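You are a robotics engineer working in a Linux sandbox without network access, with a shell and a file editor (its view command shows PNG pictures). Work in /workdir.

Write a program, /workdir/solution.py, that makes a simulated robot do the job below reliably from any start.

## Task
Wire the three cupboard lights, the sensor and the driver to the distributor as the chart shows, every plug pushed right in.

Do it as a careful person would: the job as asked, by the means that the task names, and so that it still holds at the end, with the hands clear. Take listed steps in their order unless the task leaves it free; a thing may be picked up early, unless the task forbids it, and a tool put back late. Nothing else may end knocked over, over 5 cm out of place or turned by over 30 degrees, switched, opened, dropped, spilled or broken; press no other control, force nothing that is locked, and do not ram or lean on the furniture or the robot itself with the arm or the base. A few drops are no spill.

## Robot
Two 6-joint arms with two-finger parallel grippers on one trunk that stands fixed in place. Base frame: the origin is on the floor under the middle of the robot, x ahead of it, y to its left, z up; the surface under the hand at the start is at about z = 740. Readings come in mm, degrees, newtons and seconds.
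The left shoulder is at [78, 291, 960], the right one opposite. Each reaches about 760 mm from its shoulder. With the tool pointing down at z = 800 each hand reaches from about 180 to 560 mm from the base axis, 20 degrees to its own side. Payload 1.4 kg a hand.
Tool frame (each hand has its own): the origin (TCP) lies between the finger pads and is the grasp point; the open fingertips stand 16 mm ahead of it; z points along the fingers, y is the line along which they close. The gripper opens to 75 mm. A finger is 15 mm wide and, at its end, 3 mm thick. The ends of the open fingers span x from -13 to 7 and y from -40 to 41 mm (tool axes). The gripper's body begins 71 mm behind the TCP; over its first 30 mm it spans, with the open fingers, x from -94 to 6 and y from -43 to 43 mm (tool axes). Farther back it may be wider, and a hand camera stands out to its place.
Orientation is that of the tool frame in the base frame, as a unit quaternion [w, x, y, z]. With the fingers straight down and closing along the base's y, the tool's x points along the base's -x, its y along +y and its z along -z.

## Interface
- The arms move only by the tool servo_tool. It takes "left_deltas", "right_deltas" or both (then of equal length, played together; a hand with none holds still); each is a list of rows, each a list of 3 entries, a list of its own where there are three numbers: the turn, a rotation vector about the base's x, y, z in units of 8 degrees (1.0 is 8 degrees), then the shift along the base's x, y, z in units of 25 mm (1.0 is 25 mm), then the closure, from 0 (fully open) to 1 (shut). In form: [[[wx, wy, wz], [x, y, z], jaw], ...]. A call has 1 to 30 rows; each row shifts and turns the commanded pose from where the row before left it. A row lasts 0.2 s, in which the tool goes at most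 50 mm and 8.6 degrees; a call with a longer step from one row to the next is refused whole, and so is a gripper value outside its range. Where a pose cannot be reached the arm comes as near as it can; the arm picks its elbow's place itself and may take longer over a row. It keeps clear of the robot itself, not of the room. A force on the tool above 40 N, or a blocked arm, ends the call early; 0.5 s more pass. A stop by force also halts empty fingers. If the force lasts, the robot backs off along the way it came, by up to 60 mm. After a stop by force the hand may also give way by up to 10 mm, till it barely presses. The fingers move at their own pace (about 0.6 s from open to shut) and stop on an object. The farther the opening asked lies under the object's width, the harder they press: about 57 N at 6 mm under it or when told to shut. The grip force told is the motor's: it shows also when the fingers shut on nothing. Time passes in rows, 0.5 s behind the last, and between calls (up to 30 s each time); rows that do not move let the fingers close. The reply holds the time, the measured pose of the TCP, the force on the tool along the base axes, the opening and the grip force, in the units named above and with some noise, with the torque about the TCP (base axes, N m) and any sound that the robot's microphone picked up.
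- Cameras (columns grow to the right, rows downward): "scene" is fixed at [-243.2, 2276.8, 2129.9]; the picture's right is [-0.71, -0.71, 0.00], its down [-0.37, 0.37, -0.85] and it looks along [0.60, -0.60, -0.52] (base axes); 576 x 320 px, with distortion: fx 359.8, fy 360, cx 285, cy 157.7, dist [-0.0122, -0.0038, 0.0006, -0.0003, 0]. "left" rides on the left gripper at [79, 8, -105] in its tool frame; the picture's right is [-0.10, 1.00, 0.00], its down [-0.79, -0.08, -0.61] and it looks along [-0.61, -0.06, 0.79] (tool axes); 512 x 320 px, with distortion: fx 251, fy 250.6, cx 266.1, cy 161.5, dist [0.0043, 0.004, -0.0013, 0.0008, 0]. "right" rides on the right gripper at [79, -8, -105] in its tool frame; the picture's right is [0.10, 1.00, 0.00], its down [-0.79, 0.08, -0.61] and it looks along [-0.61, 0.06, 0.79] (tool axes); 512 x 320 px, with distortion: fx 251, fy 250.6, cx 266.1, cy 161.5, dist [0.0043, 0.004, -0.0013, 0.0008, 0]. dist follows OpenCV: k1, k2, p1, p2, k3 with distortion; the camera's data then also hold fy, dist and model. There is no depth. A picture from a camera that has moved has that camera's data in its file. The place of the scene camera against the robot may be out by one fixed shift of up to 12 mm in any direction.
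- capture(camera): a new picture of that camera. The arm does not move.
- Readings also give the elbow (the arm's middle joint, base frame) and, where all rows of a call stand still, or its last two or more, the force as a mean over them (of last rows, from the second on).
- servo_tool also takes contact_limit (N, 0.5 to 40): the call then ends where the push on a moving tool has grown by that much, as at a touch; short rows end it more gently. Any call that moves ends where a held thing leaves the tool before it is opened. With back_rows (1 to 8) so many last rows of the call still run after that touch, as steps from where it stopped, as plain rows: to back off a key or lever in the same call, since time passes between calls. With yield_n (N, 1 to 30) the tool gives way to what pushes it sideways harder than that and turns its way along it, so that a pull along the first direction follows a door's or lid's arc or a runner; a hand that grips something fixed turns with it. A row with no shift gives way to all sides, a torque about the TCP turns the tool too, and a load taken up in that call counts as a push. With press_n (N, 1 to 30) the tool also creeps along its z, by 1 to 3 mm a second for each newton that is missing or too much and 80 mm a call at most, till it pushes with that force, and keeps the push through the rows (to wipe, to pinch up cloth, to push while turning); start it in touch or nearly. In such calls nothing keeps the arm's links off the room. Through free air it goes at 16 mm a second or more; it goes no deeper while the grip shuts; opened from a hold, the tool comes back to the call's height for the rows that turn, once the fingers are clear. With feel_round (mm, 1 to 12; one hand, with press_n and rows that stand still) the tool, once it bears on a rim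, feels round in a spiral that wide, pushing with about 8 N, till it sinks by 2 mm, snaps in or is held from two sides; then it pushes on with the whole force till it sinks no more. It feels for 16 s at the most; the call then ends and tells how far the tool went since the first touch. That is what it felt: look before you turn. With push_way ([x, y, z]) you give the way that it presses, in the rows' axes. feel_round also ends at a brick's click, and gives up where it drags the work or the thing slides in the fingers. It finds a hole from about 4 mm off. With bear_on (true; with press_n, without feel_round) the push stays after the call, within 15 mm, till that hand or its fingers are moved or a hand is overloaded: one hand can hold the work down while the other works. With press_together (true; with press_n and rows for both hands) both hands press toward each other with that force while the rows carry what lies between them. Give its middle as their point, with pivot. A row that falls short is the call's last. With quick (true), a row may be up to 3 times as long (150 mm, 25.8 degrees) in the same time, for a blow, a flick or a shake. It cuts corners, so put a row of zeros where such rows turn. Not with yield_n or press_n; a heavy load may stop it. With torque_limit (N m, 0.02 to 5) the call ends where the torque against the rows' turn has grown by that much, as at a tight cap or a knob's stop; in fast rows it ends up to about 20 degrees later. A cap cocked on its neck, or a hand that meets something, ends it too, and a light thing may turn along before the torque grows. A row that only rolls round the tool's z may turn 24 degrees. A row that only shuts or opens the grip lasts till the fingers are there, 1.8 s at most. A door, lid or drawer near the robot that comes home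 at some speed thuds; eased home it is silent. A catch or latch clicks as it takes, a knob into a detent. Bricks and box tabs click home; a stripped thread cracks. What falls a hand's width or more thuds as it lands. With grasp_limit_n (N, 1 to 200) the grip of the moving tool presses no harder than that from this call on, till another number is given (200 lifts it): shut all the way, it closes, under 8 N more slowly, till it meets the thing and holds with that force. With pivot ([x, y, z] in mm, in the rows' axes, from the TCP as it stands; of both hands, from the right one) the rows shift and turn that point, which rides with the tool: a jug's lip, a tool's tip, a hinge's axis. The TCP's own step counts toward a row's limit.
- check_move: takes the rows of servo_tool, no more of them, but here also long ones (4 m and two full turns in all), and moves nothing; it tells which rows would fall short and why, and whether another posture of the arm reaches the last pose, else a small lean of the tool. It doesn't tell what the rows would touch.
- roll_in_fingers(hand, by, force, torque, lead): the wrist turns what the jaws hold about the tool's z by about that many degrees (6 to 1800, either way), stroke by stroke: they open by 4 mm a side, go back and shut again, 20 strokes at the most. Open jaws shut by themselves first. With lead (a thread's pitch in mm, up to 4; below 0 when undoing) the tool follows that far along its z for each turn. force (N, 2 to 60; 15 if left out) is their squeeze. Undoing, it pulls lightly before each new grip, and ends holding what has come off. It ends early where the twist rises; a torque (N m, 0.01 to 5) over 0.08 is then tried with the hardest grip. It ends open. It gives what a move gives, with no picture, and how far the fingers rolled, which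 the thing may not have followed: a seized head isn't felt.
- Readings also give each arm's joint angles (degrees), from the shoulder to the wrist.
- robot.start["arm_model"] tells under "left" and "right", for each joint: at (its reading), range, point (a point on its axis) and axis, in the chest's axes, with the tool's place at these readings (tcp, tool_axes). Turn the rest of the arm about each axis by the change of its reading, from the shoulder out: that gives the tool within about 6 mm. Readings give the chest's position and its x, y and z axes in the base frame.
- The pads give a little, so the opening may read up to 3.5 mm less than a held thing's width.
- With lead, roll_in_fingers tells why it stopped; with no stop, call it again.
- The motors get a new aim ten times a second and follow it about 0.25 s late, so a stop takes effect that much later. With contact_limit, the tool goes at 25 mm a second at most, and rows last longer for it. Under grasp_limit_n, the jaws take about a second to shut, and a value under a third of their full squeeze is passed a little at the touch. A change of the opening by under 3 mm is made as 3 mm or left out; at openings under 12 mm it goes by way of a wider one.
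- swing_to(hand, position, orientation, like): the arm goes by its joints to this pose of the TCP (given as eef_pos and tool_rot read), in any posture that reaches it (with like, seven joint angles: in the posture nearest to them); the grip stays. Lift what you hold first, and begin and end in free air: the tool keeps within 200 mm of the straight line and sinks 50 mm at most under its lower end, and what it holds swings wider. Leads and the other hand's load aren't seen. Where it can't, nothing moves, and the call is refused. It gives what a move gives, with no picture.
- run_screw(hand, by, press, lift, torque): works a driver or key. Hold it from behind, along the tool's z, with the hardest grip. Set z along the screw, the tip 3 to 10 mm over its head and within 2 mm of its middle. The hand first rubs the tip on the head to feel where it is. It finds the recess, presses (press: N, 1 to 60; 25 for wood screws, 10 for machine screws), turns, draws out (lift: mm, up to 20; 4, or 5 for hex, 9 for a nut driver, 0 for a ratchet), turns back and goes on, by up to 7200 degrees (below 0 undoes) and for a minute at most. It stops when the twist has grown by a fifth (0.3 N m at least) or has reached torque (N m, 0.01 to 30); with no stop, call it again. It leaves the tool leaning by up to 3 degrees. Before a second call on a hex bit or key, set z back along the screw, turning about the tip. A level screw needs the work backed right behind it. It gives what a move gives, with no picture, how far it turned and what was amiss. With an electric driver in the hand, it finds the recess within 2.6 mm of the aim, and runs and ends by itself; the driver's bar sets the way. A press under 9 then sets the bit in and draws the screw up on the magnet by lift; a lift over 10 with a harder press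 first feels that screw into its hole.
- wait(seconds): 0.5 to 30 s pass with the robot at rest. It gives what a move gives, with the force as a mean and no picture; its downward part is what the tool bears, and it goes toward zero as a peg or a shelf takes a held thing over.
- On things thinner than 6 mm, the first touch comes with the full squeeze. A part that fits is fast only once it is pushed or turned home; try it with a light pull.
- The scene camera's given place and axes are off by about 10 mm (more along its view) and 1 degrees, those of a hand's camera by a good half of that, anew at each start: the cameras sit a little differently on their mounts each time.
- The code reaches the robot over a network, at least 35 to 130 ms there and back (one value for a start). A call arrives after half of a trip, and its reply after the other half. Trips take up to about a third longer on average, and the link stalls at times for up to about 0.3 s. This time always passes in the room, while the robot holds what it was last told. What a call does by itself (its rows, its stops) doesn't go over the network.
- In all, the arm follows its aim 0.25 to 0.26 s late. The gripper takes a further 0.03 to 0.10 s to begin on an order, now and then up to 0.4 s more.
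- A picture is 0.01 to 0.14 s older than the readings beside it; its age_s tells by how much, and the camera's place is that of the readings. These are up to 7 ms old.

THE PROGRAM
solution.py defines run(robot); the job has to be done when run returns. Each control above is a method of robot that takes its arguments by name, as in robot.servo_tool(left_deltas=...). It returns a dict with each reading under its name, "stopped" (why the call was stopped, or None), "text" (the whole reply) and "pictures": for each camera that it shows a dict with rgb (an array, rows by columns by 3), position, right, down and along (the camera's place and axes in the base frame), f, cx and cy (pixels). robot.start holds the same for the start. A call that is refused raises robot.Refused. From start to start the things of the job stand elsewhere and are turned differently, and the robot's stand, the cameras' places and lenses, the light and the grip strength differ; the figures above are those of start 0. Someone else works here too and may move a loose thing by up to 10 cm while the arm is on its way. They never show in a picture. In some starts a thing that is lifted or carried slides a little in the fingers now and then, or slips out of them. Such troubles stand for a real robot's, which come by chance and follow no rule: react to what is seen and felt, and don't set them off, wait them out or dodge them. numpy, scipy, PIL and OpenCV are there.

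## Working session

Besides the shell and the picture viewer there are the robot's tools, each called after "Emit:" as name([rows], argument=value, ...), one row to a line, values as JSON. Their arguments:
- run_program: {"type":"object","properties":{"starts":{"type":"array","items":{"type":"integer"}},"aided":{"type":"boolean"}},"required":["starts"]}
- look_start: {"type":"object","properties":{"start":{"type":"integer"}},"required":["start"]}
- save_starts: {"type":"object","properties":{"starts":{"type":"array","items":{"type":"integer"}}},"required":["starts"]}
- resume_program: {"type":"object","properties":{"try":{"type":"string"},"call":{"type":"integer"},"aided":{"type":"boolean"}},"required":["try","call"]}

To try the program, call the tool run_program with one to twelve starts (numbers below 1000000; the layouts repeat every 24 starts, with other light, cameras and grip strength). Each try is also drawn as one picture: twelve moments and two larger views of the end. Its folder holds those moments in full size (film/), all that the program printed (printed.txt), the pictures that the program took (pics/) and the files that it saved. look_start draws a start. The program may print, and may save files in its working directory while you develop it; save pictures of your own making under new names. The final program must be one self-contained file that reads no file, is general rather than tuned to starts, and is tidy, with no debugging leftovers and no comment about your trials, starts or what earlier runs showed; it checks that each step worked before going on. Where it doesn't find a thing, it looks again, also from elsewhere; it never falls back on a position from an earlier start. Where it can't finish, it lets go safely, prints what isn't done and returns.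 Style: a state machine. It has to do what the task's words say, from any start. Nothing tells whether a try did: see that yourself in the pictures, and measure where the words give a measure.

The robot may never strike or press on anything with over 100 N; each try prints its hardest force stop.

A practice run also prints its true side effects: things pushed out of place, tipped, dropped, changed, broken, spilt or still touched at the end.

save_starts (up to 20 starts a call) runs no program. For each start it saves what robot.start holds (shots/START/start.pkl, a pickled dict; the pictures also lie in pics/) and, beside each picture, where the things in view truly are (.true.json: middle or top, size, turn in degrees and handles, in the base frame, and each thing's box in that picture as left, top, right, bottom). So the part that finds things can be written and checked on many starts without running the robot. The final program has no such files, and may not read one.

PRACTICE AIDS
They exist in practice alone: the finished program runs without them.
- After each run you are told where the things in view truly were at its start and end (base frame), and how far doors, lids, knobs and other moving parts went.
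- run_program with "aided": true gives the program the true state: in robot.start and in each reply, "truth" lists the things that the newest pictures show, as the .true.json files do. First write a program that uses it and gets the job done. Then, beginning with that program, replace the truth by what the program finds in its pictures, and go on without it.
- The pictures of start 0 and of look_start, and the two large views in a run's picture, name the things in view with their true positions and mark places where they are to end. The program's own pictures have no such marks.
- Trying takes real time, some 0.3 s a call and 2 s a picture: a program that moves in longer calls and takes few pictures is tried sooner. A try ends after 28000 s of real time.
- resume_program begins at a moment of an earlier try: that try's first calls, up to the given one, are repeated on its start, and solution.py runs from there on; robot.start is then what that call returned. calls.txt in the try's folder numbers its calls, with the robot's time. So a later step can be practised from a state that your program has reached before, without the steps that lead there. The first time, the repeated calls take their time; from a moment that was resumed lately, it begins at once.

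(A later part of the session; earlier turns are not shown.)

```bash
cd /workdir && cat src/z_job.py
```

```text
# ----------------------------------------------------------------------------------------------------------------
# The job
# ----------------------------------------------------------------------------------------------------------------

# Hand poses for the first look round, as (x, y on the arm's own side, z, heading to that side, tilt).
OVERVIEW = ((300, 330, 960, 0, -5), (330, 150, 980, 0, 10), (370, 220, 950, 0, 28), (380, 20, 950, -20, 22),
            (290, 60, 920, -30, 0))
SOCKETS = (*LAMPS, *TERMINALS.values())
LIFT = 24.0
FLEX = 0.35  # mm that the hand seems to advance for each newton that it pushes with
PROBES = ((0.0, 0.0), (0.0, 2.0), (0.0, -2.0), (2.0, 0.0), (-2.0, 0.0), (0.0, 4.2), (0.0, -4.0))
MOST_SETBACKS = 6


class State(enum.Enum):
    SURVEY = "find the board and calibrate the arms"
    CHART = "read the chart"
    SCAN = "find the loose plugs"
    CHOOSE = "choose the next plug"
    INSPECT = "look closely at the plug"
    PICK = "pick up the plug"
    LAY = "lay the plug down"
    INSERT = "plug it in"
    VERIFY = "check all sockets"
    RECOVER = "let go and get clear"
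    FINISH = "withdraw"
    DONE = "done"


class Job:
    """The state machine: each state's method does its step, checks it and returns the next state."""

    def __init__(self, robot):
        self.rig = Rig(robot)
        self.arms = self.rig.arms
        self.views = [View(robot.start["pictures"][arm.hand], arm) for arm in self.arms]
        self.board = self.wiring = self.table = None
        self.end = self.socket = self.anchor = self.plan = self.grip = None
        self.may_insert, self.setbacks, self.doubts = False, 0, 0

    def run(self):
        state = State.SURVEY
        while state is not State.DONE:
            note("==", state.name)  #DBG
            try:
                state = getattr(self, state.name.lower())()
            except Trouble as trouble:
                print(f"Could not {state.value}: {trouble}.")
                note("TROUBLE", state.name, trouble)  #DBG
                self.setbacks += 1
                state = (State.DONE if state is State.FINISH else State.FINISH if self.setbacks > MOST_SETBACKS + 2
                         else State.RECOVER)
        self.report()

    def report(self):
        if not self.wiring:
            print("Not done: nothing is wired.")
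        elif self.wiring.loose():
            print("Not done: these plugs are not in:", ", ".join(end.colour for end in self.wiring.loose()) + ".")
        else:
            print("Done: all nine plugs are in.")

    # Looking

    def behold(self, ahead, left, height, swing, tilt, distance, arms=None):
        """A view of a place in the board's frame, by the arm on that side if it can, or None."""
        point = self.board.place(ahead, left, height)
        arms = arms or sorted(self.arms, key=lambda arm: -arm.side * point[1])
        return self.rig.behold(arms, point, self.board.heading + swing, tilt, distance)

    def vary(self, spread):
        """An offset that differs after each setback, so that a second look comes from elsewhere."""
        return spread * math.sin(2.4 * self.setbacks)

    def look_round(self, arm):
        """Views of the table with open fingers, from which the camera's mount is found."""
        arm.set_gap(FULL_GAP)
        views = []
        for x, y, z, heading, tilt in OVERVIEW:
            self.rig.reach(arm, vec(x + self.vary(20.0), arm.side * (y + self.vary(40.0)), z),
                           tool_axes(arm.side * heading + self.vary(12.0), tilt))
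            views.append(self.rig.look(arm))
        groups = [views] + [list(group) for group in itertools.combinations(views, 2)]
        if arm.eye is arm.told_eye and not any(find_mount(arm, group) for group in groups):
            raise Trouble(f"the {arm.hand} fingertips do not stand out in the pictures")
        return views

    def survey(self):
        views = self.views[:2] + [view for arm in self.arms for view in self.look_round(arm)]
        survey = Survey(self.arms)
        for view in views:
            view.update()
            survey.add(view)
        survey.fit()
        self.board, likeness = Board.find(views)
        note("board", self.board.origin, self.board.heading, likeness)  #DBG
        if likeness < 0.4:
            raise Trouble("the board is not in sight")
        for arm in self.arms[::-1]:
            arm.set_gap(0.0)
            sights = [(-65, left, SOCKET_HEIGHT, 0, 30, 183) for left in (260, 130, 0, -100)]
            sights += [(-120, -50, TABLE, -85, 20, 235), (-100, 80, TABLE, -50, 20, 235), (-95, 285, TABLE, 45, 20, 235),
                       (-120, 380, TABLE, 80, 20, 235), (-190, 300, TABLE, 0, 0, 235), (-150, 80, TABLE, 0, 0, 235)]
            for ahead, left, height, swing, tilt, distance in sights:
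                view = self.behold(ahead, 30.0 + arm.side * left, height, arm.side * swing, tilt, distance, [arm])
                if view:
                    views.append(view)
                    survey.add(view)
        agreeing = survey.fit()
        sighted = self.board.refine(views, SOCKETS)
        note("survey", agreeing, sighted, *[arm.model for arm in self.arms])  #DBG
        if min(agreeing) < 150 or sighted < 8:
            raise Trouble("too few marks and sockets are seen")
        self.views = views
        return State.CHART

    def chart(self):
        readings = []
        for arm in self.arms:
            arm.set_gap(FULL_GAP)
        for left, swing, tilt, distance in ((220, 0, 52, 450), (205, 10, 58, 400), (240, -10, 55, 420), (220, 20, 50, 470)):
            view = self.behold(195.0, left + self.vary(40.0), TABLE + 110.0, swing + self.vary(8.0), tilt, distance)
            reading = view and read_chart(view, self.board, self.views)
            note("chart", reading)  #DBG
            if reading and reading in readings:
                self.wiring = Wiring(self.board, reading)
                return State.SCAN
            readings.append(reading)
        raise Trouble("no two readings agree")

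    def scan(self):
        spots = [(-65, 370), (-180, 370), (-180, 160), (-65, 160), (-65, -50), (-180, -50), (-180, -260), (-65, -260)]
        for arm in self.arms:
            arm.set_gap(0.0)
        views = [self.behold(ahead + self.vary(15.0), left + self.vary(35.0), TABLE, self.vary(15.0), 0.0, 235.0)
                 for ahead, left in (spots[::-1] if self.arms[0] in self.rig.parked else spots)]
        self.table = Scan([view for view in views if view], self.board)
        self.wiring.update(self.table)
        return State.CHOOSE

    # Deciding

    def choose(self):
        if not self.wiring.loose():
            return State.VERIFY
        leads, margin = self.wiring.leads()
        note("margin", margin, self.wiring.misfit[np.triu_indices(6, 1)].round())  #DBG
        work = [(end, socket, lead) for lead in leads for end, socket in lead if end.socket is None]
        crowded = [item for item in work if item[0].in_sight and item[0].handled < 2 and self.is_crowded(item[0].plug)]
        self.end, self.socket, lead = (crowded or work)[0]
        self.may_insert = self.end is work[0][0] and len(crowded) < 2
        if not self.end.in_sight:
            raise Trouble(f"a {self.end.colour} plug is not in sight")
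        other = next((end for end, _ in lead if end is not self.end), None)
        if other is None or other.socket is not None:
            self.anchor = self.board.place(-45.0, other.socket if other else DRIVER, TABLE), True
        else:
            self.anchor = other.plug.place(-HALF_LENGTH - TAIL) if other.in_sight else None, False
        self.make_plan()
        return State.INSPECT

    def is_crowded(self, plug):
        ahead, left = self.board.local(plug.centre)[:2]
        return ahead > CROWDED and PLATE[1] - 10.0 < left < PLATE[2]

    def make_plan(self):
        end = self.end
        others = [each.plug for each in self.wiring.loose() if each is not end and each.in_sight]
        planner = Planner(self.arms, self.board, end.plug, self.socket, others, self.wiring.seated(), end.failures)
        direct = self.may_insert and not planner.by_cable and planner.direct(end.plug)
        self.plan = direct or planner.detour(self.table, *self.anchor)
        if not self.plan:
            end.failures += 1
            raise Trouble(f"no hand can take the {end.colour} plug")
        p, g = self.plan, self.plan.grip  #DBG
        note("plan", end.colour, self.board.local(end.plug.centre)[:2], round(end.plug.heading), "to", self.socket, g.arm.hand, "cost", round(p.cost, 1), "z", g.tool[:, 2], "rev", g.tool[1, 1] < 0, "wedge", g.wedged, "roll", p.roll, "goal", p.goal and (self.board.local(p.goal.centre)[:2], round(p.goal.heading)))  #DBG

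    def inspect(self):
        end, grip = self.end, self.plan.grip
        grip.arm.set_gap(grip.gap)
        view = self.rig.behold([grip.arm], end.plug.centre, heading_of(grip.pose(end.plug)[1][:, 1]) - 90.0, 3.0, 205.0)
        if view:
            near = [plug for plug in Scan([view], self.board).plugs(end.colour, end.plug.centre, 45.0)
                    if plug.fit > 0.8 * LEAST_FIT[end.colour] and norm(plug.centre - end.plug.centre) < 30.0]
            note("inspect", [((p.centre - end.plug.centre) @ end.plug.axes, round(wrap(p.heading - end.plug.heading), 1), round(float(p.fit), 2)) for p in near])  #DBG
            if not near:
                raise Trouble(f"the {end.colour} plug is not where it was")
            end.plug = min(near, key=lambda plug: norm(plug.centre - end.plug.centre) - 10.0 * plug.fit)
            self.make_plan()
        return State.PICK

    # Handling

    def pick(self):
        rig, end, grip = self.rig, self.end, self.plan.grip
        arm, plug, ahead = grip.arm, end.plug, self.board.axes[:, 0]
        tcp, tool = grip.pose(plug)
        end.failures += 1
        arm.set_gap(grip.gap)
        over = tcp + (9.0 * UP - 3.0 * ahead if grip.wedged else 13.0 * UP)
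        rig.reach(arm, over + 6.0 * UP, tool)
        rig.move(arm, (over, tool), speed=5.0)
        rig.settle(arm, over, tool, (1.8, 1.0, 1.2 if grip.wedged else 2.5), plug.axes)
        if grip.wedged:
            rig.move(arm, (over + 6.0 * ahead, tool), speed=2.0)
            tcp = tcp + 1.5 * ahead
        rig.move(arm, (tcp, tool), speed=3.5)
        note("down", (arm.true_pose()[0] - tcp) @ plug.axes, arm.force)  #DBG
        if arm.true_pose()[0][2] > tcp[2] + 6.0:
            raise Trouble("something lies under the fingers")
        rig.settle(arm, tcp, tool, (3.0, 3.0, 0.9), plug.axes, nudges=2)
        rig.grip(arm, 0.0)
        at, rot = arm.true_pose()
        note("shut", (at - tcp) @ plug.axes, np.degrees(rotvec_of(rot @ tool.T)), arm.gap, arm.force)  #DBG
        if not (1.0 < arm.gap < 9.0 if grip.on_cable else 10.5 < arm.gap < 13.6):
            rig.grip(arm, grip.gap)
            raise Trouble("the fingers did not close on the plug alone")
        self.grip = grip.closed(at, rot, plug)
        self.lift()
        end.failures, end.handled = 0, end.handled + 1
        return State.LAY if self.plan.goal else State.INSERT

    def lift(self):
        """Raises the held plug, drawing it back from under whatever may lie on its nose and away from the board."""
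        arm, plug = self.grip.arm, self.grip.held(self.end.colour)
        at, rot = arm.true_pose()
        shift = -18.0 * level(plug.heading)
        shift -= max(0.0, self.board.local(plug.centre + shift)[0] + 35.0) * self.board.axes[:, 0]
        self.rig.move(arm, (at + 0.2 * shift + 7.0 * UP, rot), (at + shift + LIFT * UP, rot), speed=9.0)
        self.check_hold()

    def check_hold(self):
        if self.grip.arm.gap < (1.0 if self.grip.on_cable else 10.5):
            raise Trouble("the plug has slipped out")

    def put_down(self, goal):
        grip, arm = self.grip, self.grip.arm
        tcp, tool = grip.pose(goal)
        self.rig.move(arm, (tcp + LIFT * UP - 25.0 * level(goal.heading), tool), speed=22.0)
        self.check_hold()
        self.rig.move(arm, (tcp + 6.0 * UP, tool), (tcp - 0.5 * UP, tool), speed=6.0)
        self.end.plug = grip.held(self.end.colour)
        self.end.plug = Plug(goal.colour, vec(self.end.plug.centre[:2], goal.centre[2]), frame(self.end.plug.heading))
        self.let_go()

    def let_go(self):
        arm, self.grip = self.grip.arm, None
        self.rig.grip(arm, OPEN_GAP)
        at, rot = arm.true_pose()
        self.rig.move(arm, (at + LIFT * UP, rot), speed=9.0)

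    def lay(self):
        self.put_down(self.plan.goal)
        return State.CHOOSE if self.may_insert else State.SCAN

    def line_up(self, out, left=0.0, up=0.0):
        """The hand's pose with the held plug so far out of its socket, and so far off the socket's axis."""
        return self.grip.pose(seat(self.board, self.end.colour, self.socket + left, SOCKET_HEIGHT + up, out, self.plan.roll))

    def insert(self):
        rig, arm, pin = self.rig, self.grip.arm, PIN[self.end.colour]
        at, rot = arm.true_pose()
        rig.move(arm, (at + 28.0 * UP, rot), self.line_up(60.0, 26.0 * arm.side, 28.0), speed=24.0)
        rig.move(arm, self.line_up(32.0, 26.0 * arm.side, 16.0), speed=12.0)
        self.check_hold()
        offset = self.socket_offset(rig.look(arm))
        rig.move(arm, self.line_up(pin + 16.0, offset[0], 12.0), self.line_up(pin + 8.0, *offset), speed=10.0)
        for probe in PROBES:
            rig.move(arm, self.line_up(pin + 2.5, *(offset + probe)), speed=3.0)
            ok = rig.settle(arm, *self.line_up(pin + 2.5, *(offset + probe)), (1.8, 0.5, 0.5), self.board.axes,
                       self.grip.point(HALF_LENGTH + pin))
            self.check_hold()
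            note("probe", probe, ok)  #DBG
            if self.push(offset + probe):
                self.end.socket = self.socket
                self.let_go()
                return State.SCAN if self.wiring.loose() else State.VERIFY
        raise Trouble("the plug does not go home")

    def socket_offset(self, view):
        """How far (left, up) the open sockets near the plug's own are seen from where they are reckoned to be."""
        filled = [end.socket for end in self.wiring.ends]
        near = [left for left in SOCKETS if left not in filled and abs(left - self.socket) < 100.0]
        sightings = self.board.sightings(view, near, 4.0)
        note("offsets", [(left, (seen - [left, SOCKET_HEIGHT]).round(1)) for left, seen in sightings])  #DBG
        weights = [1.0 / (1.0 + abs(left - self.socket) / 30.0) for left, _ in sightings]
        return sum((weight * (seen - [left, SOCKET_HEIGHT]) for weight, (left, seen) in zip(weights, sightings)),
                   np.zeros(2)) / (0.25 + sum(weights))

    def push(self, offset):
        """Feeds the pin into the socket and pushes ever harder until the plug snaps home. Tells whether it did."""
        rig, arm, pin = self.rig, self.grip.arm, PIN[self.end.colour]
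        tcp, tool = self.line_up(0.0, *offset)
        tip, ahead = self.grip.point(HALF_LENGTH + pin), self.board.axes[:, 0]

        def way_left(force):
            at, rot = arm.true_pose()
            return (at + rot @ tip - tcp - tool @ tip) @ self.board.axes * [-1, 1, 1] + [FLEX * force, 0, 0]

        rig.heard, home = "", False
        rig.move(arm, (tcp, tool), speed=2.0)
        note("  fed", way_left(1.5), arm.force)  #DBG
        for force in (3.0, 5.0, 7.0, 9.0, 11.0, 13.0, 18.0, 22.0):
            steady = min(force, 13.0)
            aim, peak = [rig.loaded(arm, tool, tip, each * ahead) for each in (steady, force)]
            stopped = rig.ramp(arm, peak, peak, aim, aim)
            out, *aside = way_left(0.0 if stopped else steady)
            note("  push", force, way_left(steady), arm.force, rig.heard)  #DBG
            home = "snap" in rig.heard
            if home or stopped or norm(aside) > 4.0 or (force > 4.0 and out > pin - (0.5 if force < 13.0 else 3.5)):
                break
        rig.ramp(arm, rig.loaded(arm, tool, tip, 0.0 * ahead), pace=4.0)
        note("  eased", way_left(0.0), arm.force, arm.gap)  #DBG
        return home

    def verify(self):
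        for arm in self.arms:
            arm.set_gap(0.0)
        views = [self.behold(-30.0, left, SOCKET_HEIGHT, 0.0, 0.0, 190.0) for left in (-200, -40, 80, 250)]
        return State.FINISH

    def recover(self):
        if self.grip and self.grip.arm.gap > 1.0:
            plug = self.grip.held(self.end.colour)
            ahead, left = self.board.local(plug.centre)[:2]
            at, rot = self.grip.arm.true_pose()
            clear = min(ahead, CROWDED - 35.0)
            try:
                self.rig.move(self.grip.arm, (at + (clear - ahead) * self.board.axes[:, 0], rot), speed=6.0)
                self.put_down(Plug(plug.colour, self.board.place(clear, left, TABLE + HALF_WIDTH), frame(plug.heading)))
            finally:
                if self.grip:
                    self.let_go()
        self.grip = None
        if self.setbacks > MOST_SETBACKS:
            return State.FINISH
        return State.SCAN if self.wiring else State.CHART if len(self.views) > 2 else State.SURVEY

    def finish(self):
        for arm in self.arms:
            self.rig.park(arm)
        return State.DONE


def run(robot):
    Job(robot).run()
```

```bash
cd /workdir && cat src/a_geometry.py src/b_arm.py
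```

```text
"""Wires three cupboard lights, a sensor and a driver to a distributor, as the chart behind them shows."""

import enum
import functools
import itertools
import math

import cv2
import numpy as np
from scipy import ndimage, optimize, sparse
from scipy.sparse import csgraph

# ----------------------------------------------------------------------------------------------------------------
# Geometry and pictures (mm; angles in degrees unless they are rotation vectors)
# ----------------------------------------------------------------------------------------------------------------

TABLE = 740.0
UP = np.array([0.0, 0.0, 1.0])
HANDS = ("left", "right")


def vec(*parts):
    return np.hstack(parts).astype(float)


def norm(v, axis=None):
    return np.linalg.norm(v, axis=axis)


def wrap(angle):
    return (angle + 180.0) % 360.0 - 180.0


def heading_of(v):
    return math.degrees(math.atan2(v[1], v[0]))


def level(heading):
    """The level unit vector with that heading."""
    return np.array([math.cos(math.radians(heading)), math.sin(math.radians(heading)), 0.0])


def skew(v):
    v = np.asarray(v, float)
    m = np.zeros(v.shape[:-1] + (3, 3))
    m[..., 0, 1], m[..., 0, 2], m[..., 1, 2] = -v[..., 2], v[..., 1], -v[..., 0]
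    return m - np.swapaxes(m, -1, -2)


def turn(rotvec):
    return cv2.Rodrigues(np.asarray(rotvec, float))[0]


def rotvec_of(rot):
    sine = 0.5 * np.array([rot[2, 1] - rot[1, 2], rot[0, 2] - rot[2, 0], rot[1, 0] - rot[0, 1]])
    if np.trace(rot) > 2.9:
        return sine * (1.0 + sine @ sine / 6.0)
    return cv2.Rodrigues(rot)[0].ravel()


def nearest_rotation(m):
    u, _, vt = np.linalg.svd(np.asarray(m, float))
    return u @ vt


def from_quaternion(q):
    q = np.asarray(q, float) / norm(q)
    k = skew(q[1:])
    return np.eye(3) + 2.0 * q[0] * k + 2.0 * k @ k


def frame(heading, pitch=0.0, roll=0.0):
    """Axes of a thing that points along heading, its nose raised by pitch, its top leaning to the right by roll."""
    heading, pitch, roll = np.radians([heading, pitch, roll])
    return turn([0, 0, heading]) @ turn([0, -pitch, 0]) @ turn([roll, 0, 0])


def tool_axes(heading, tilt=0.0, roll=0.0):
    """The tool's axes with the camera behind it and the fingers slanting forward from straight down by tilt."""
    return frame(heading, 0.0, roll) @ frame(0.0, tilt) @ np.diag([-1.0, 1.0, -1.0])


def blur(image, sigma):
    return cv2.GaussianBlur(image, (0, 0), sigma)


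def masked_blur(image, weight, sigma):
    total = blur(weight, sigma) + 1e-4
    if image.ndim == 3:
        weight, total = weight[..., None], total[..., None]
    return blur(image * weight, sigma) / total


def disc(radius):
    return cv2.getStructuringElement(cv2.MORPH_ELLIPSE, (2 * radius + 1, 2 * radius + 1))


def grow(mask, radius):
    return cv2.dilate(mask.astype(np.uint8), disc(radius)) > 0


def shrink(mask, radius):
    return cv2.erode(mask.astype(np.uint8), disc(radius)) > 0


def lookup(image, u, v):
    """Bilinear samples of an image at any number of places."""
    shape, count = np.shape(u), np.size(u)
    padded = np.zeros((2, -(-count // 1024) * 1024), np.float32)
    padded[0, :count], padded[1, :count] = np.ravel(u), np.ravel(v)
    values = cv2.remap(image, *padded.reshape(2, -1, 1024), cv2.INTER_LINEAR, borderMode=cv2.BORDER_REPLICATE)
    return values.reshape((-1,) + image.shape[2:])[:count].reshape(shape + image.shape[2:])


class Grid:
    """A raster on a plane: cell [row, column] lies at origin + step * (row * down + column * right)."""

    def __init__(self, origin, down, right, shape, step=1.0):
        self.origin, self.down, self.right = vec(origin), vec(down), vec(right)
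        self.shape, self.step = shape, step

    def place(self, row, column):
        return self.origin + self.step * (np.multiply.outer(row, self.down) + np.multiply.outer(column, self.right))

    def points(self):
        return self.place(*np.indices(self.shape))

    def cell(self, points):
        offset = (points - self.origin) / self.step
        return offset @ self.down, offset @ self.right


# The finger as (z, front x, thickness) in the tool frame, from its end to the gripper's body.
FINGER = ((16.0, -5.5, 2.5), (-12.0, -31.0, 7.5), (-36.0, -53.0, 16.0), (-52.0, -80.0, 22.0), (-62.0, -94.0, 22.0))
FINGER_BACK = 6.5
FINGERTIP = np.array([FINGER_BACK, 0.0, FINGER[0][0]])


def finger_slices(gap):
    """The corners of the convex pieces of both fingers and of the gripper's body, in the tool frame."""
    pieces = [np.array([(x, side * (gap / 2 + y), z) for z, front, thick in pair
                        for x in (front, FINGER_BACK) for y in (0.0, thick)])
              for side in (-1, 1) for pair in zip(FINGER, FINGER[1:])]
    half = max(45.0, gap / 2 + 22.0)
    return pieces + [np.array(list(itertools.product((-94.0, 7.0), (-half, half), (-57.0, -80.0))))]


class View:
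    """A picture of a hand's camera with the arm's posture and the best estimate of where the camera was."""

    def __init__(self, picture, arm):
        self.arm, self.gap, self.posture = arm, arm.gap, arm.posture()
        self.rgb = np.ascontiguousarray(picture["rgb"])
        self.log = np.log(self.rgb.astype(np.float32) + 10.0)
        self.lens = np.array([[picture["f"], 0, picture["cx"]], [0, picture.get("fy", picture["f"]), picture["cy"]],
                              [0, 0, 1.0]])
        self.dist = vec(picture.get("dist", np.zeros(5)))
        self.slack = np.zeros(6)
        self.update()

    def update(self):
        """Places the tool and the camera by the arm's model and this picture's own correction."""
        tcp, axes = self.arm.true_pose(self.posture)
        eye, lens_axes = self.arm.camera()
        spin = turn(self.slack[3:])
        self.tool = spin @ axes
        self.eye, self.axes = tcp + axes @ eye + self.slack[:3], self.tool @ lens_axes
        self.tcp = self.eye - self.tool @ eye
        self._open = None

    def project(self, points):
        local = (points - self.eye) @ self.axes
        depth = np.maximum(local[..., 2], 1.0)
        x, y = np.clip(local[..., 0] / depth, -3, 3), np.clip(local[..., 1] / depth, -3, 3)
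        k1, k2, p1, p2, k3 = self.dist
        r2 = np.minimum(x * x + y * y, 2.0)
        radial = 1 + r2 * (k1 + r2 * (k2 + r2 * k3))
        u = self.lens[0, 0] * (x * radial + 2 * p1 * x * y + p2 * (r2 + 2 * x * x)) + self.lens[0, 2]
        v = self.lens[1, 1] * (y * radial + p1 * (r2 + 2 * y * y) + 2 * p2 * x * y) + self.lens[1, 2]
        return np.where(local[..., 2] > 1.0, u, -1e3), v

    def undistort(self, pixels):
        return cv2.undistortPoints(np.reshape(pixels, (-1, 1, 2)).astype(float), self.lens, self.dist).reshape(-1, 2)

    def on_plane(self, pixels, point, normal=UP):
        """Where the rays through these pixels meet a plane."""
        flat = self.undistort(pixels)
        rays = np.c_[flat, np.ones(len(flat))] @ self.axes.T
        return self.eye + rays * (((point - self.eye) @ normal) / (rays @ normal))[:, None]

    def hand_mask(self):
        mask = np.zeros(self.rgb.shape[:2], np.uint8)
        for piece in finger_slices(self.gap):
            corners = np.column_stack(self.project(self.tcp + piece @ self.tool.T))
            cv2.fillConvexPoly(mask, cv2.convexHull(np.round(corners * 8).astype(np.int32)), 1, shift=3)
        return mask

    def open_mask(self):
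        """1 where the picture shows the room and 0 on the hand itself and at the rim."""
        if self._open is None:
            self._open = (~grow(self.hand_mask(), self.arm.hand_margin)).astype(np.float32)
            self._open[[0, -1]] = self._open[:, [0, 1, -1]] = 0.0
        return self._open

    def sample(self, points, image=None):
        """The colours (logarithmic, unless another image is given) at these points and whether they are in view."""
        u, v = self.project(points)
        return lookup(self.log if image is None else image, u, v), lookup(self.open_mask(), u, v) > 0.99


def greenness(log_rgb):
    return log_rgb[..., 1] - 0.5 * (log_rgb[..., 0] + log_rgb[..., 2])
# ----------------------------------------------------------------------------------------------------------------
# The arm: kinematics, a model of how the hand truly lies, and motion
# ----------------------------------------------------------------------------------------------------------------

JOINTS = [0, 1, 3, 4, 5, 6]
# The model's unknowns: joint offsets, sag under gravity, turn and distance of the camera, height of the stand.
OFFSET, SAG, CAMERA_TURN, CAMERA_RANGE, STAND = slice(0, 6), slice(6, 10), slice(10, 13), 13, 14
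MODEL_MEAN = vec(0.0, -0.7, 0.3, np.zeros(3), 0.3, 0.1, 2.0, 3.5, np.zeros(3), 1.7, 1.3)
MODEL_SPREAD = vec(0.8, 0.6, 0.6, 2.0, 2.0, 2.0, 0.1, 0.15, 0.4, 1.0, [0.4] * 3, 1.0, 1.0)
GEAR_PLAY = vec(0.18, 0.07, 0.0, 0.0, 0.05, 0.04)
SHOULDER_ROOM, FULL_GAP = 190.0, 75.0


class Chain:
    """The kinematics of one arm, as its motors read it."""

    def __init__(self, start, hand):
        model = start["arm_model"][hand]
        chest, axes = vec(start["chest position"]), nearest_rotation(np.transpose(start["chest axes"]))
        self.at, self.range = vec(model["at"])[JOINTS], np.array(model["range"], float)[JOINTS]
        self.points = np.array(model["point"], float)[JOINTS] @ axes.T + chest
        self.axes = np.array(model["axis"], float)[JOINTS] @ axes.T
        self.axes /= norm(self.axes, 1)[:, None]
        self.tcp = axes @ vec(model["tcp"]) + chest
        self.tool = axes @ nearest_rotation(np.transpose(model["tool_axes"]))

    def forward(self, q):
        """The tool's place and axes, and a point on each joint's axis with that axis."""
        rot, shift = np.eye(3), np.zeros(3)
        points, axes = np.empty((6, 3)), np.empty((6, 3))
        for j, angle in enumerate(np.radians(q - self.at)):
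            points[j], axes[j] = rot @ self.points[j] + shift, rot @ self.axes[j]
            rot = rot @ turn(self.axes[j] * angle)
            shift = points[j] - rot @ self.points[j]
        return rot @ self.tcp + shift, rot @ self.tool, points, axes

    def guess(self, tcp, tool):
        """The first posture, swung toward this place and with the hand turned to these axes."""
        swing = wrap(heading_of(tcp - self.points[0]) - heading_of(self.tcp - self.points[0]))
        spin = heading_of(tool[:, 1]) - heading_of(self.tool[:, 1]) - swing
        return wrap(self.at + vec(swing, np.zeros(4), spin) * self.axes[:, 2])

    def inverse(self, tcp, tool, guess=None):
        """The joint angles nearest to guess for this pose, and by how much they miss it."""
        q, miss = self.guess(tcp, tool) if guess is None else vec(guess), np.inf
        for _ in range(40):
            at, rot, points, axes = self.forward(q)
            error = vec(tcp - at, 200.0 * rotvec_of(tool @ rot.T))
            miss, before = norm(error), miss
            if miss < 0.02 or abs(before - miss) < 0.002 * miss:
                break
            jacobian = np.vstack([np.einsum("jab,jb->aj", skew(axes), at - points), 200.0 * axes.T])
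            step = np.degrees(jacobian.T @ np.linalg.solve(jacobian @ jacobian.T + 25.0 * np.eye(6), error))
            q = np.clip(q + step * min(1.0, 20.0 / np.abs(step).max()), self.range[:, 0], self.range[:, 1])
        return q, miss

    def room(self, tcp, tool):
        """How many degrees the joints have to spare in this pose; less than 0 where it is out of reach."""
        q, miss = self.inverse(tcp, tool)
        shoulder, wrist = self.forward(q)[2][[0, 5]]
        if miss > 0.5 or min(norm((tcp - shoulder)[:2]), norm((wrist - shoulder)[:2])) < SHOULDER_ROOM:
            return -1.0
        return min((q - self.range[:, 0] - [0, 0, 20, 0, 0, 0]).min(), (self.range[:, 1] - q).min())

    def load(self, q):
        """The torque of gravity on each joint, in units of the hand's weight at 300 mm."""
        tcp, tool, points, axes = self.forward(q)
        masses = ((1, (points[1] + points[2]) / 2, 1.0), (2, (points[2] + points[3]) / 2, 0.8), (3, points[3], 0.4),
                  (5, tcp + tool @ [-15.0, 0.0, -110.0], 1.0))
        torque = np.zeros(6)
        for last, centre, mass in masses:
            arm = centre - points[:last + 1]
            torque[:last + 1] += mass * (axes[:last + 1, 1] * arm[:, 0] - axes[:last + 1, 0] * arm[:, 1])
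        return torque / 300.0


class Arm:
    """What is known about one arm: its readings, the pose last commanded and the model of its errors."""

    def __init__(self, start, hand):
        self.hand, self.side = hand, 1.0 if hand == "left" else -1.0
        self.chain = Chain(start, hand)
        self.model = MODEL_MEAN.copy()
        self.aim = None
        self.read(start)
        self.aim = self.q.copy()
        self.jaw = 0.0
        picture = start["pictures"][hand]
        tcp, tool = self.chain.forward(self.q)[:2]
        self.lens_axes = nearest_rotation(tool.T @ np.transpose([picture[k] for k in ("right", "down", "along")]))
        self.eye = self.told_eye = tool.T @ (vec(picture["position"]) - tcp)
        self.hand_margin = 22

    def read(self, reply):
        joints = vec(reply[self.hand + "_joint angles"])[JOINTS]
        tcp, tool = vec(reply[self.hand + "_eef_pos"]), from_quaternion(reply[self.hand + "_tool_rot"])
        at, rot, points, axes = self.chain.forward(joints)
        jacobian = np.vstack([np.einsum("jab,jb->aj", skew(axes), at - points) / 0.15, axes.T / 0.0012])
        error = vec((tcp - at) / 0.15, rotvec_of(tool @ rot.T) / 0.0012)
        self.q = joints + np.degrees(np.linalg.solve(jacobian.T @ jacobian + np.eye(6) / 0.0008 ** 2,
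                                                     jacobian.T @ error))
        self.gap, self.force = float(reply[self.hand + "_finger_gap"]), vec(reply[self.hand + "_ft_force"])

    def read_picture(self, picture):
        """Takes the posture from the camera's place, since the arm creeps on for a moment after a move."""
        tool = nearest_rotation(np.transpose([picture[k] for k in ("right", "down", "along")])) @ self.lens_axes.T
        self.q = self.chain.inverse(vec(picture["position"]) - tool @ self.told_eye, tool, self.q)[0]

    def set_gap(self, gap):
        """Sets the opening that the fingers take in the next move."""
        self.jaw = float(np.clip(1.0 - gap / FULL_GAP, 0.0, 1.0))

    def posture(self):
        return self.q - GEAR_PLAY * np.tanh(4.0 * (self.aim - self.q))

    def bend(self, q):
        """How far the links stand from the angles that their motors read."""
        return self.model[OFFSET] + vec(0.0, self.model[SAG], 0.0) * self.chain.load(q)

    def true_pose(self, q=None):
        q = self.posture() if q is None else q
        tcp, tool = self.chain.forward(q + self.bend(q))[:2]
        return tcp + UP * self.model[STAND], tool

    def solve(self, tcp, tool, guess=None):
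        """The motor angles that truly give this pose, and by how much they miss it."""
        links, miss = self.chain.inverse(tcp - UP * self.model[STAND], tool, guess)
        return links - self.bend(links - self.bend(links)), miss

    def room(self, tcp, tool):
        """The degrees that the motors have to spare in this pose, given how far they read from the links."""
        return self.chain.room(tcp, tool) - 0.7 * np.abs(self.model[OFFSET]).max()

    def camera(self):
        """The camera's place and axes in the tool frame; it is turned about the fingertips, which it sees."""
        spin, lever = turn(np.radians(self.model[CAMERA_TURN])), self.eye - FINGERTIP
        return FINGERTIP + spin @ lever * (1.0 + self.model[CAMERA_RANGE] / norm(lever)), spin @ self.lens_axes

    def camera_jacobian(self, view):
        """How the camera shifts (mm) and turns (radians) with each unknown of the model."""
        points, axes = self.chain.forward(view.posture + self.bend(view.posture))[2:]
        unit = math.radians(1.0)
        jacobian = np.zeros((6, len(self.model)))
        jacobian[:, OFFSET] = unit * np.hstack([np.cross(axes, view.eye - points), axes]).T
        jacobian[:, SAG] = jacobian[:, 1:5] * self.chain.load(view.posture)[1:5]
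        lever = view.eye - view.tcp - view.tool @ FINGERTIP
        jacobian[:, CAMERA_TURN] = unit * np.hstack([np.cross(view.tool.T, lever), view.tool.T]).T
        jacobian[:3, CAMERA_RANGE] = lever / norm(lever)
        jacobian[2, STAND] = 1.0
        return jacobian
```

```bash
cd /workdir && cat src/c_calibration.py src/d_motion.py
```

```text
# ----------------------------------------------------------------------------------------------------------------
# Calibration: the cameras' mounts from the fingertips, the arms' models from marks seen in several pictures
# ----------------------------------------------------------------------------------------------------------------

TIP_HALF_THICKNESS = 1.8
BOX_TOP = TABLE + 44.0
SLACK_SPREAD = vec([0.5] * 3, [math.radians(0.12)] * 3)
WORK_AREA = Grid((840, 620, TABLE), (-1, 0, 0), (0, -1, 0), (700, 1240))


def find_mount(arm, views):
    """Moves the arm's camera to where both open fingertips are seen as they are. Tells whether they were found."""
    view, zoom = views[-1], 4
    brightest = np.max([v.rgb.mean(2, dtype=np.float32) for v in views], 0)
    tips = np.array([FINGERTIP + [0, side * (view.gap / 2 + TIP_HALF_THICKNESS), 0] for side in (-1, 1)])
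    pixels = []
    for u, v in zip(*view.project(view.tcp + tips @ view.tool.T)):
        corner = np.array([int(u) - 36, int(v) - 36])
        patch = cv2.resize(brightest[corner[1]:corner[1] + 90, corner[0]:corner[0] + 72], None, fx=zoom, fy=zoom,
                           interpolation=cv2.INTER_CUBIC)
        dark = np.percentile(patch[-10 * zoom:], 10)
        light = min(np.percentile(patch[:14 * zoom], 5), dark + 70.0)
        labels = ndimage.label(patch < 0.5 * (dark + light))[0]
        bottom = labels[-1][labels[-1] > 0]
        if light < dark + 20 or not len(bottom):
            return False
        rows, columns = np.nonzero(labels == np.bincount(bottom).argmax())
        top = rows.min()
        if top < 6 * zoom or not 4 * zoom < np.sum(rows == top + 3 * zoom) < 12 * zoom:
            return False
        pixels.append(corner + (np.array([columns[rows <= top + zoom].mean(), top - 0.5]) + 0.5) / zoom - 0.5)
    rays = np.c_[view.undistort(pixels), np.ones(2)] @ arm.lens_axes.T
    across = [np.eye(3) - np.outer(ray, ray) / (ray @ ray) for ray in rays]
    eye = np.linalg.solve(sum(across), sum(a @ tip for a, tip in zip(across, tips)))
    note('tips', np.round(pixels, 1).tolist(), eye - arm.told_eye, [norm(a @ (tip - eye)).round(2) for a, tip in zip(across, tips)])  #DBG
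    if norm(eye - arm.told_eye) > 20 or max(norm(a @ (tip - eye)) for a, tip in zip(across, tips)) > 1.5:
        return False
    arm.eye, arm.hand_margin = eye, 4
    return True


class Marks:
    """The distinct spots in one picture: specks on the table and print on the boxes."""

    def __init__(self, view):
        self.view = view
        grid = WORK_AREA
        points = grid.points()[::4, ::4]
        near = view.sample(points)[1] & (norm(points - view.eye, 2) < 2.6 * (view.eye[2] - TABLE))
        self.pixels, self.places = np.zeros((0, 2)), np.zeros((0, 3))
        self.looks, self.on_table = np.zeros((0, 128), np.float32), np.zeros(0, bool)
        if near.sum() < 100:
            return
        (top, bottom), (left, right) = [4 * np.array([index.min(), index.max()]) for index in np.nonzero(near)]
        grid = Grid(grid.place(top, left), grid.down, grid.right, (bottom - top + 1, right - left + 1))
        points = grid.points()
        colour, seen = view.sample(points, blur(view.log, 0.6))
        seen &= norm(points - view.eye, 2) < 2.6 * (view.eye[2] - TABLE)
        weight = seen.astype(np.float32)
        grey = colour.mean(2)
        relief = (grey - masked_blur(grey, weight, 10)) * weight
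        image = np.uint8(128 + 127 * np.tanh(4 * relief))
        table = shrink(table_mask(colour, seen) & (np.abs(blur(relief, 2)) < 0.15), 6)
        sift = cv2.SIFT_create(0, 3, 0.015, 8, 1.6)
        found = {spot.pt: spot for spot in sift.detect(image, shrink(seen, 4).astype(np.uint8)) if spot.size < 12}
        ranked = sorted(found.values(), key=lambda spot: -spot.response)
        plain = [spot for spot in ranked if table[int(spot.pt[1]), int(spot.pt[0])]][:250]
        spots = plain + [spot for spot in ranked if not table[int(spot.pt[1]), int(spot.pt[0])]][:200]
        if not spots:
            return
        for spot in spots:
            spot.angle = 0
        spots, self.looks = sift.compute(image, spots)
        columns, rows = np.transpose([spot.pt for spot in spots]) - 0.25
        self.on_table = table[rows.astype(int), columns.astype(int)]
        self.places = grid.place(rows, columns)
        self.pixels = np.column_stack(view.project(self.places))

    def match(self, other):
        """Index pairs of the spots that both pictures show."""
        pairs = []
        if min(len(self.looks), len(other.looks)) < 8:
            return pairs
        for height, on_table in ((0.0, True), (BOX_TOP - TABLE, False)):
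            mine, theirs = [np.flatnonzero(marks.on_table == on_table) for marks in (self, other)]
            if min(len(mine), len(theirs)) < 8:
                continue
            a, b = [marks.view.on_plane(marks.pixels[index], UP * (TABLE + height))[:, :2]
                    for marks, index in ((self, mine), (other, theirs))]
            first, second = self.looks[mine], other.looks[theirs]
            unlike = (first ** 2).sum(1)[:, None] + (second ** 2).sum(1) - 2 * first @ second.T
            unlike[norm(a[:, None] - b, 2) > 55] = 1e7
            best = unlike.argmin(1)
            least, next_least = np.partition(unlike, 1, axis=1)[:, :2].T
            good = np.flatnonzero((least < 0.72 * next_least) & (least < 280 ** 2)
                                  & (unlike.argmin(0)[best] == np.arange(len(mine))))
            if len(good) < 7:
                continue
            mapping, agree = cv2.estimateAffine2D(a[good], b[best[good]], ransacReprojThreshold=2.5)
            if mapping is not None and agree.sum() >= 6 and np.abs(mapping[:, :2] - np.eye(2)).max() < 0.2:
                good = good[agree.ravel() > 0]
                pairs += zip(mine[good], theirs[best[good]])
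        return pairs


def table_mask(colour, seen):
    """Where a rectified picture shows the green top of the table."""
    smooth = masked_blur(colour, seen.astype(np.float32), 3)
    green = greenness(smooth)
    return seen & (green > 0.5 * np.percentile(green[seen], 80)) & (green > 0.03) & (smooth.mean(2) > 3.9)


class Survey:
    """Fits both arms' models so that all pictures agree on where the marks are (bundle adjustment)."""

    def __init__(self, arms):
        self.arms, self.marks, self.links = list(arms), [], []

    def add(self, view):
        marks = Marks(view)
        start = np.cumsum([0] + [len(m.pixels) for m in self.marks])
        for other, first in zip(self.marks, start):
            self.links += [(start[-1] + mine, first + theirs) for mine, theirs in marks.match(other)]
        self.marks.append(marks)

    def tracks(self):
        """For each sighting of a mark seen more than once: its picture, its mark, its ray and whether on the table."""
        views = np.repeat(np.arange(len(self.marks)), [len(m.pixels) for m in self.marks])
        graph = sparse.coo_matrix((np.ones(len(self.links)), np.transpose(self.links)), shape=(len(views),) * 2)
        labels = csgraph.connected_components(graph, directed=False)[1]
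        keep = np.bincount(labels)[labels] > 1
        rays = np.vstack([m.view.undistort(m.pixels) for m in self.marks if len(m.pixels)])
        on_table = np.concatenate([m.on_table for m in self.marks])
        return views[keep], np.unique(labels[keep], return_inverse=True)[1], rays[keep], on_table[keep]

    def fit(self, rounds=14, tolerance=16.0):
        """Returns how many sightings agree with the fit for each arm."""
        if not self.links:
            return [0] * len(self.arms)
        views = [m.view for m in self.marks]
        which, mark, rays, on_table = self.tracks()
        count, size = np.bincount(mark), len(MODEL_MEAN)
        flat = np.bincount(mark, on_table) > 0
        height = np.where(flat, TABLE, BOX_TOP)
        eyes, axes = np.array([v.eye for v in views])[which], np.array([v.axes for v in views])[which]
        way = np.einsum("nij,nj->ni", axes, np.c_[rays, np.ones(len(rays))])
        hits = eyes + way * ((height[mark] - eyes[:, 2]) / way[:, 2])[:, None]
        places = np.column_stack([np.bincount(mark, hits[:, k]) / count for k in range(3)])
        owner = np.array([self.arms.index(v.arm) for v in views])
        shared = size * len(self.arms)
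        stiffness = vec(np.tile(MODEL_SPREAD, len(self.arms)), np.tile(SLACK_SPREAD, len(views))) ** -2.0
        for step in range(rounds):
            scale = max(0.6, tolerance * 0.7 ** step)
            eyes, axes = np.array([v.eye for v in views])[which], np.array([v.axes for v in views])[which]
            offset = places[mark] - eyes
            local = np.einsum("nji,nj->ni", axes, offset)
            focal = views[0].lens[0, 0]
            error = focal * (local[:, :2] / local[:, 2:] - rays)
            weight = 1.0 / (0.5 * np.sqrt(1 + (norm(error, 1) / scale) ** 2))
            by_local = np.concatenate([np.broadcast_to(np.eye(2), (len(rays), 2, 2)),
                                       -(local[:, :2] / local[:, 2:])[..., None]], 2)
            by_place = (weight * focal / local[:, 2])[:, None, None] * by_local @ axes.transpose(0, 2, 1)
            by_camera = np.concatenate([-by_place, by_place @ skew(offset)], 2)
            by_model = by_camera @ np.array([v.arm.camera_jacobian(v) for v in views])[which]
            cameras = sparse.hstack([block_rows(by_model, owner[which], len(self.arms)),
                                     block_rows(by_camera, which, len(views))]).tocsr()
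            points = block_rows(by_place, mark, len(count))
            error = error * weight[:, None]
            lifted = places[:, 2] - height
            hold = np.where(flat, 0.4 ** -2.0 / (1 + (lifted / scale) ** 2), 15.0 ** -2.0)
            blocks = np.tile(np.eye(3) * 1e-6, (len(count), 1, 1))
            np.add.at(blocks, mark, by_place.transpose(0, 2, 1) @ by_place)
            blocks[:, 2, 2] += hold
            inverse = sparse.block_diag(np.linalg.inv(blocks), format="csr")
            pull = points.T @ error.ravel() + np.outer(hold * lifted, UP).ravel()
            mixed = cameras.T @ points
            strain = vec(*[arm.model - MODEL_MEAN for arm in self.arms], *[v.slack for v in views])
            normal = (cameras.T @ cameras - mixed @ inverse @ mixed.T).toarray() + np.diag(stiffness)
            change = -np.linalg.solve(normal, cameras.T @ error.ravel() + stiffness * strain - mixed @ (inverse @ pull))
            places -= (inverse @ (pull + mixed.T @ change)).reshape(-1, 3)
            for arm, part in zip(self.arms, change[:shared].reshape(-1, size)):
                arm.model += part
            for view, part in zip(views, change[shared:].reshape(-1, 6)):
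                view.slack += part
                view.update()
        agree = norm(error, 1) / weight < 1.0
        self.debug = dict(places=places, flat=flat, count=count, agree=np.bincount(which, agree, len(views)), err=norm(error, 1) / weight)  #DBG
        return [int(agree[owner[which] == k].sum()) for k in range(len(self.arms))]


def block_rows(blocks, columns, count):
    """A sparse matrix with one of these blocks in each block row, in the given block column."""
    return sparse.bsr_matrix((blocks, columns, np.arange(len(blocks) + 1)),
                             shape=(len(blocks) * blocks.shape[1], count * blocks.shape[2])).tocsr()
# ----------------------------------------------------------------------------------------------------------------
# Motion: straight paths, and the joints' friction taken out by feed-forward and by closing the loop
# ----------------------------------------------------------------------------------------------------------------

FRICTION = vec(0.22, 0.65, 0.52, 0.45, 0.36, 0.33)
STICKINESS = vec(0.12, 0.17, 0.28, 0.22, 0.13, 0.15)
STIFFNESS = vec(80.0, 80.0, 80.0, 10.0, 10.0, 10.0)  # N m per radian
MOST_ROWS, ROW_TURN = 30, 7.0
CRUISE = TABLE + 90.0
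GAZE = vec(-0.39, 0.0, 0.92)  # in the tool frame: where the camera sees past the fingers


class Trouble(Exception):
    """A step did not work out."""


class Rig:
    """Moves the arms and takes their pictures."""

    def __init__(self, robot):
        self.robot = robot
        self.arms = [Arm(robot.start, hand) for hand in HANDS]
        self.parked, self.heard = set(), ""

    def play(self, arm, aims):
        """Commands these motor angles, one to a row. Returns why the rows ended early, if they did."""
        for first in range(0, len(aims), MOST_ROWS):
            part = np.vstack([arm.aim, aims[first:first + MOST_ROWS]])
            poses = [arm.chain.forward(q)[:2] for q in part]
            rows = [[(np.degrees(rotvec_of(tool @ last_tool.T)) / 8.0).tolist(), ((tcp - last) / 25.0).tolist(), arm.jaw]
                    for (last, last_tool), (tcp, tool) in zip(poses, poses[1:])]
            try:
                reply = self.robot.servo_tool(**{arm.hand + "_deltas": rows})
            except self.robot.Refused as refusal:
                raise Trouble(f"a move was refused: {refusal}") from refusal
            arm.aim = part[-1]
            for each in self.arms:
                each.read(reply)
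            self.heard += str(reply.get("heard") or "")
            stopped = reply["stopped"] or ("out of reach" if "out of reach" in reply["text"] else None)
            if stopped and "the measured one" in stopped:
                arm.aim = arm.q.copy()
            elif stopped:
                line = np.vstack([np.linspace(a, b, 20) for a, b in zip(part, part[1:])])
                arm.aim = line[norm(line - arm.q, 1).argmin()]
            if stopped:
                return stopped
        return None

    @staticmethod
    def path(arm, poses, speed):
        """Motor angles, a row apart, that lead on straight lines by way of these poses of the tool to the last one."""
        knots, rows = [arm.q], [0.0]
        for number, (tcp, tool) in enumerate(poses, 1):
            start, (goal, miss) = knots[-1], arm.solve(tcp, tool)
            if miss > (3.0 if number == len(poses) else 30.0):
                raise Trouble(f"the {arm.hand} hand cannot reach {np.round(tcp).tolist()}")
            origin = arm.true_pose(start)[0]
            for part in np.linspace(0, 1, 2 + int(norm(tcp - origin) / 25 + np.abs(goal - start).max() / 12))[1:]:
                q = start + part * (goal - start)
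                straight, miss = arm.solve(origin + part * (tcp - origin), arm.true_pose(q)[1], q)
                knots.append(straight if miss < 1.0 else q)
                (a, a_tool), (b, b_tool) = [arm.chain.forward(k)[:2] for k in knots[-2:]]
                angle = math.degrees(norm(rotvec_of(b_tool @ a_tool.T)))
                rows.append(rows[-1] + max(norm(b - a) / speed, angle / ROW_TURN, 1e-6))
        pace = np.cumsum([0.5] + [1.0] * math.ceil(rows[-1] - 1.3) + [0.55, 0.25])
        return np.transpose([np.interp(pace / pace[-1] * rows[-1], rows, joint) for joint in np.transpose(knots)])

    def follow(self, arm, path):
        """Plays a path with each joint's aim ahead of it by that joint's friction."""
        way, aims = np.clip((arm.aim - arm.q) / FRICTION, -1, 1), []
        for before, q in zip(np.vstack([arm.q, path]), path):
            way = np.clip(way + (q - before) / 0.06, -1, 1)
            aims.append(q + FRICTION * way)
        stopped = self.play(arm, aims)
        if not stopped:
            drift = arm.aim - arm.q - FRICTION * way
            arm.aim = arm.aim - drift * (0.2 if np.abs(drift).max() < 1.2 else 1.0)
        return stopped

    def move(self, arm, *poses, speed=38.0):
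        """Goes through these poses of the tool, in free air."""
        stopped = self.follow(arm, self.path(arm, poses, speed))
        if stopped:
            raise Trouble(f"the {arm.hand} arm was stopped: {stopped}")

    def settle(self, arm, tcp, tool, tolerance, axes, tip=FINGERTIP, nudges=10):
        """Nudges the joints that promise most until a point of the tool is in place, along the given axes."""
        scale = np.diag(1.0 / vec(tolerance)) @ axes.T
        for attempt in range(nudges + 1):
            at, rot = arm.true_pose()
            points, joints = arm.chain.forward(arm.q)[2:]
            error = vec(scale @ (tcp + tool @ tip - at - rot @ tip), np.degrees(rotvec_of(tool @ rot.T)) / 2.5)
            note("   settle", attempt, error.round(1))  #DBG
            if norm(error) < 1.0 + 0.06 * attempt or attempt == nudges:
                return norm(error) < 2.0
            effect = np.vstack([scale @ np.radians(np.cross(joints, at + rot @ tip - points)).T, joints.T / 2.5])
            plans = []
            for used in itertools.product((0.0, 1.0), repeat=6):
                part = effect * used
                step = np.linalg.solve(part.T @ part + 0.05 * np.eye(6), part.T @ error)
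                plans.append((3.0 * norm(error - part @ step) ** 2 + norm(part * STICKINESS) ** 2, step))
            step = min(plans[1:], key=lambda plan: plan[0])[1]
            way, lag = np.sign(step) * (np.abs(step) > 0.01), arm.aim - arm.q
            lag = np.where(way, way * np.maximum(0.8 * FRICTION, way * lag), np.clip(lag, -FRICTION / 2, FRICTION / 2))
            aim = arm.q + step + lag
            if self.play(arm, np.linspace(arm.aim, aim, 3 + int(np.abs(step).max()))[1:]):
                return False

    def loaded(self, arm, tool, tip, force):
        """The motor angles that hold a point of the tool where it is, in these axes and against this force."""
        at, rot = arm.true_pose()
        q = arm.solve(at + (rot - tool) @ tip, tool, arm.q)[0]
        at, rot, points, axes = arm.chain.forward(q)
        return q + np.degrees(np.cross(axes, (at + rot @ tip - points) / 1000.0) @ force / STIFFNESS)

    def ramp(self, arm, *aims, pace=2.5):
        """Leads the motors' aims evenly through these angles, by so many degrees a row at the most."""
        rows = [arm.aim]
        for aim in aims:
            rows += list(np.linspace(rows[-1], aim, 2 + int(np.abs(aim - rows[-1]).max() / pace))[1:])
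        return self.play(arm, rows[1:])

    def grip(self, arm, gap):
        """Opens or shuts the fingers where they are."""
        arm.set_gap(gap)
        self.play(arm, [arm.aim] * 3)

    def travel(self, arm, tcp, tool):
        """Goes to a pose by way of the cruising height."""
        at, rot = arm.true_pose()
        over = vec(tcp[:2], max(tcp[2], CRUISE))
        way = [(vec(at[:2], CRUISE), rot)] if at[2] < CRUISE - 10.0 else []
        self.parked.discard(arm)
        self.move(arm, *way, (over, tool))
        if tcp[2] < CRUISE:
            self.move(arm, (tcp, tool), speed=20.0)

    def park(self, arm):
        if arm not in self.parked:
            self.travel(arm, vec(230.0, 430.0 * arm.side, 1000.0), tool_axes(30.0 * arm.side))
            self.parked.add(arm)

    def reach(self, arm, tcp, tool):
        """Goes to a pose after the other arm has made room."""
        self.park(self.arms[1 - self.arms.index(arm)])
        self.travel(arm, tcp, tool)

    def look(self, arm):
        picture = self.robot.capture(camera=arm.hand)["pictures"][arm.hand]
        arm.read_picture(picture)
        return View(picture, arm)

    def behold(self, arms, point, heading, tilt, distance):
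        """A view of a point from as near to this direction as one of the arms gets, or None."""
        for swing, lean in sorted(itertools.product((0, -20, 20, -45, 45), (0, 12, -10, 25, 40)), key=norm):
            tool = tool_axes(heading + swing, tilt + lean)
            for arm in arms:
                tcp = point - tool @ (arm.eye + distance * GAZE)
                if tcp[2] > BOX_TOP + 25.0 and arm.room(tcp, tool) > 2.0:
                    self.reach(arm, tcp, tool)
                    return self.look(arm)
        return None
```

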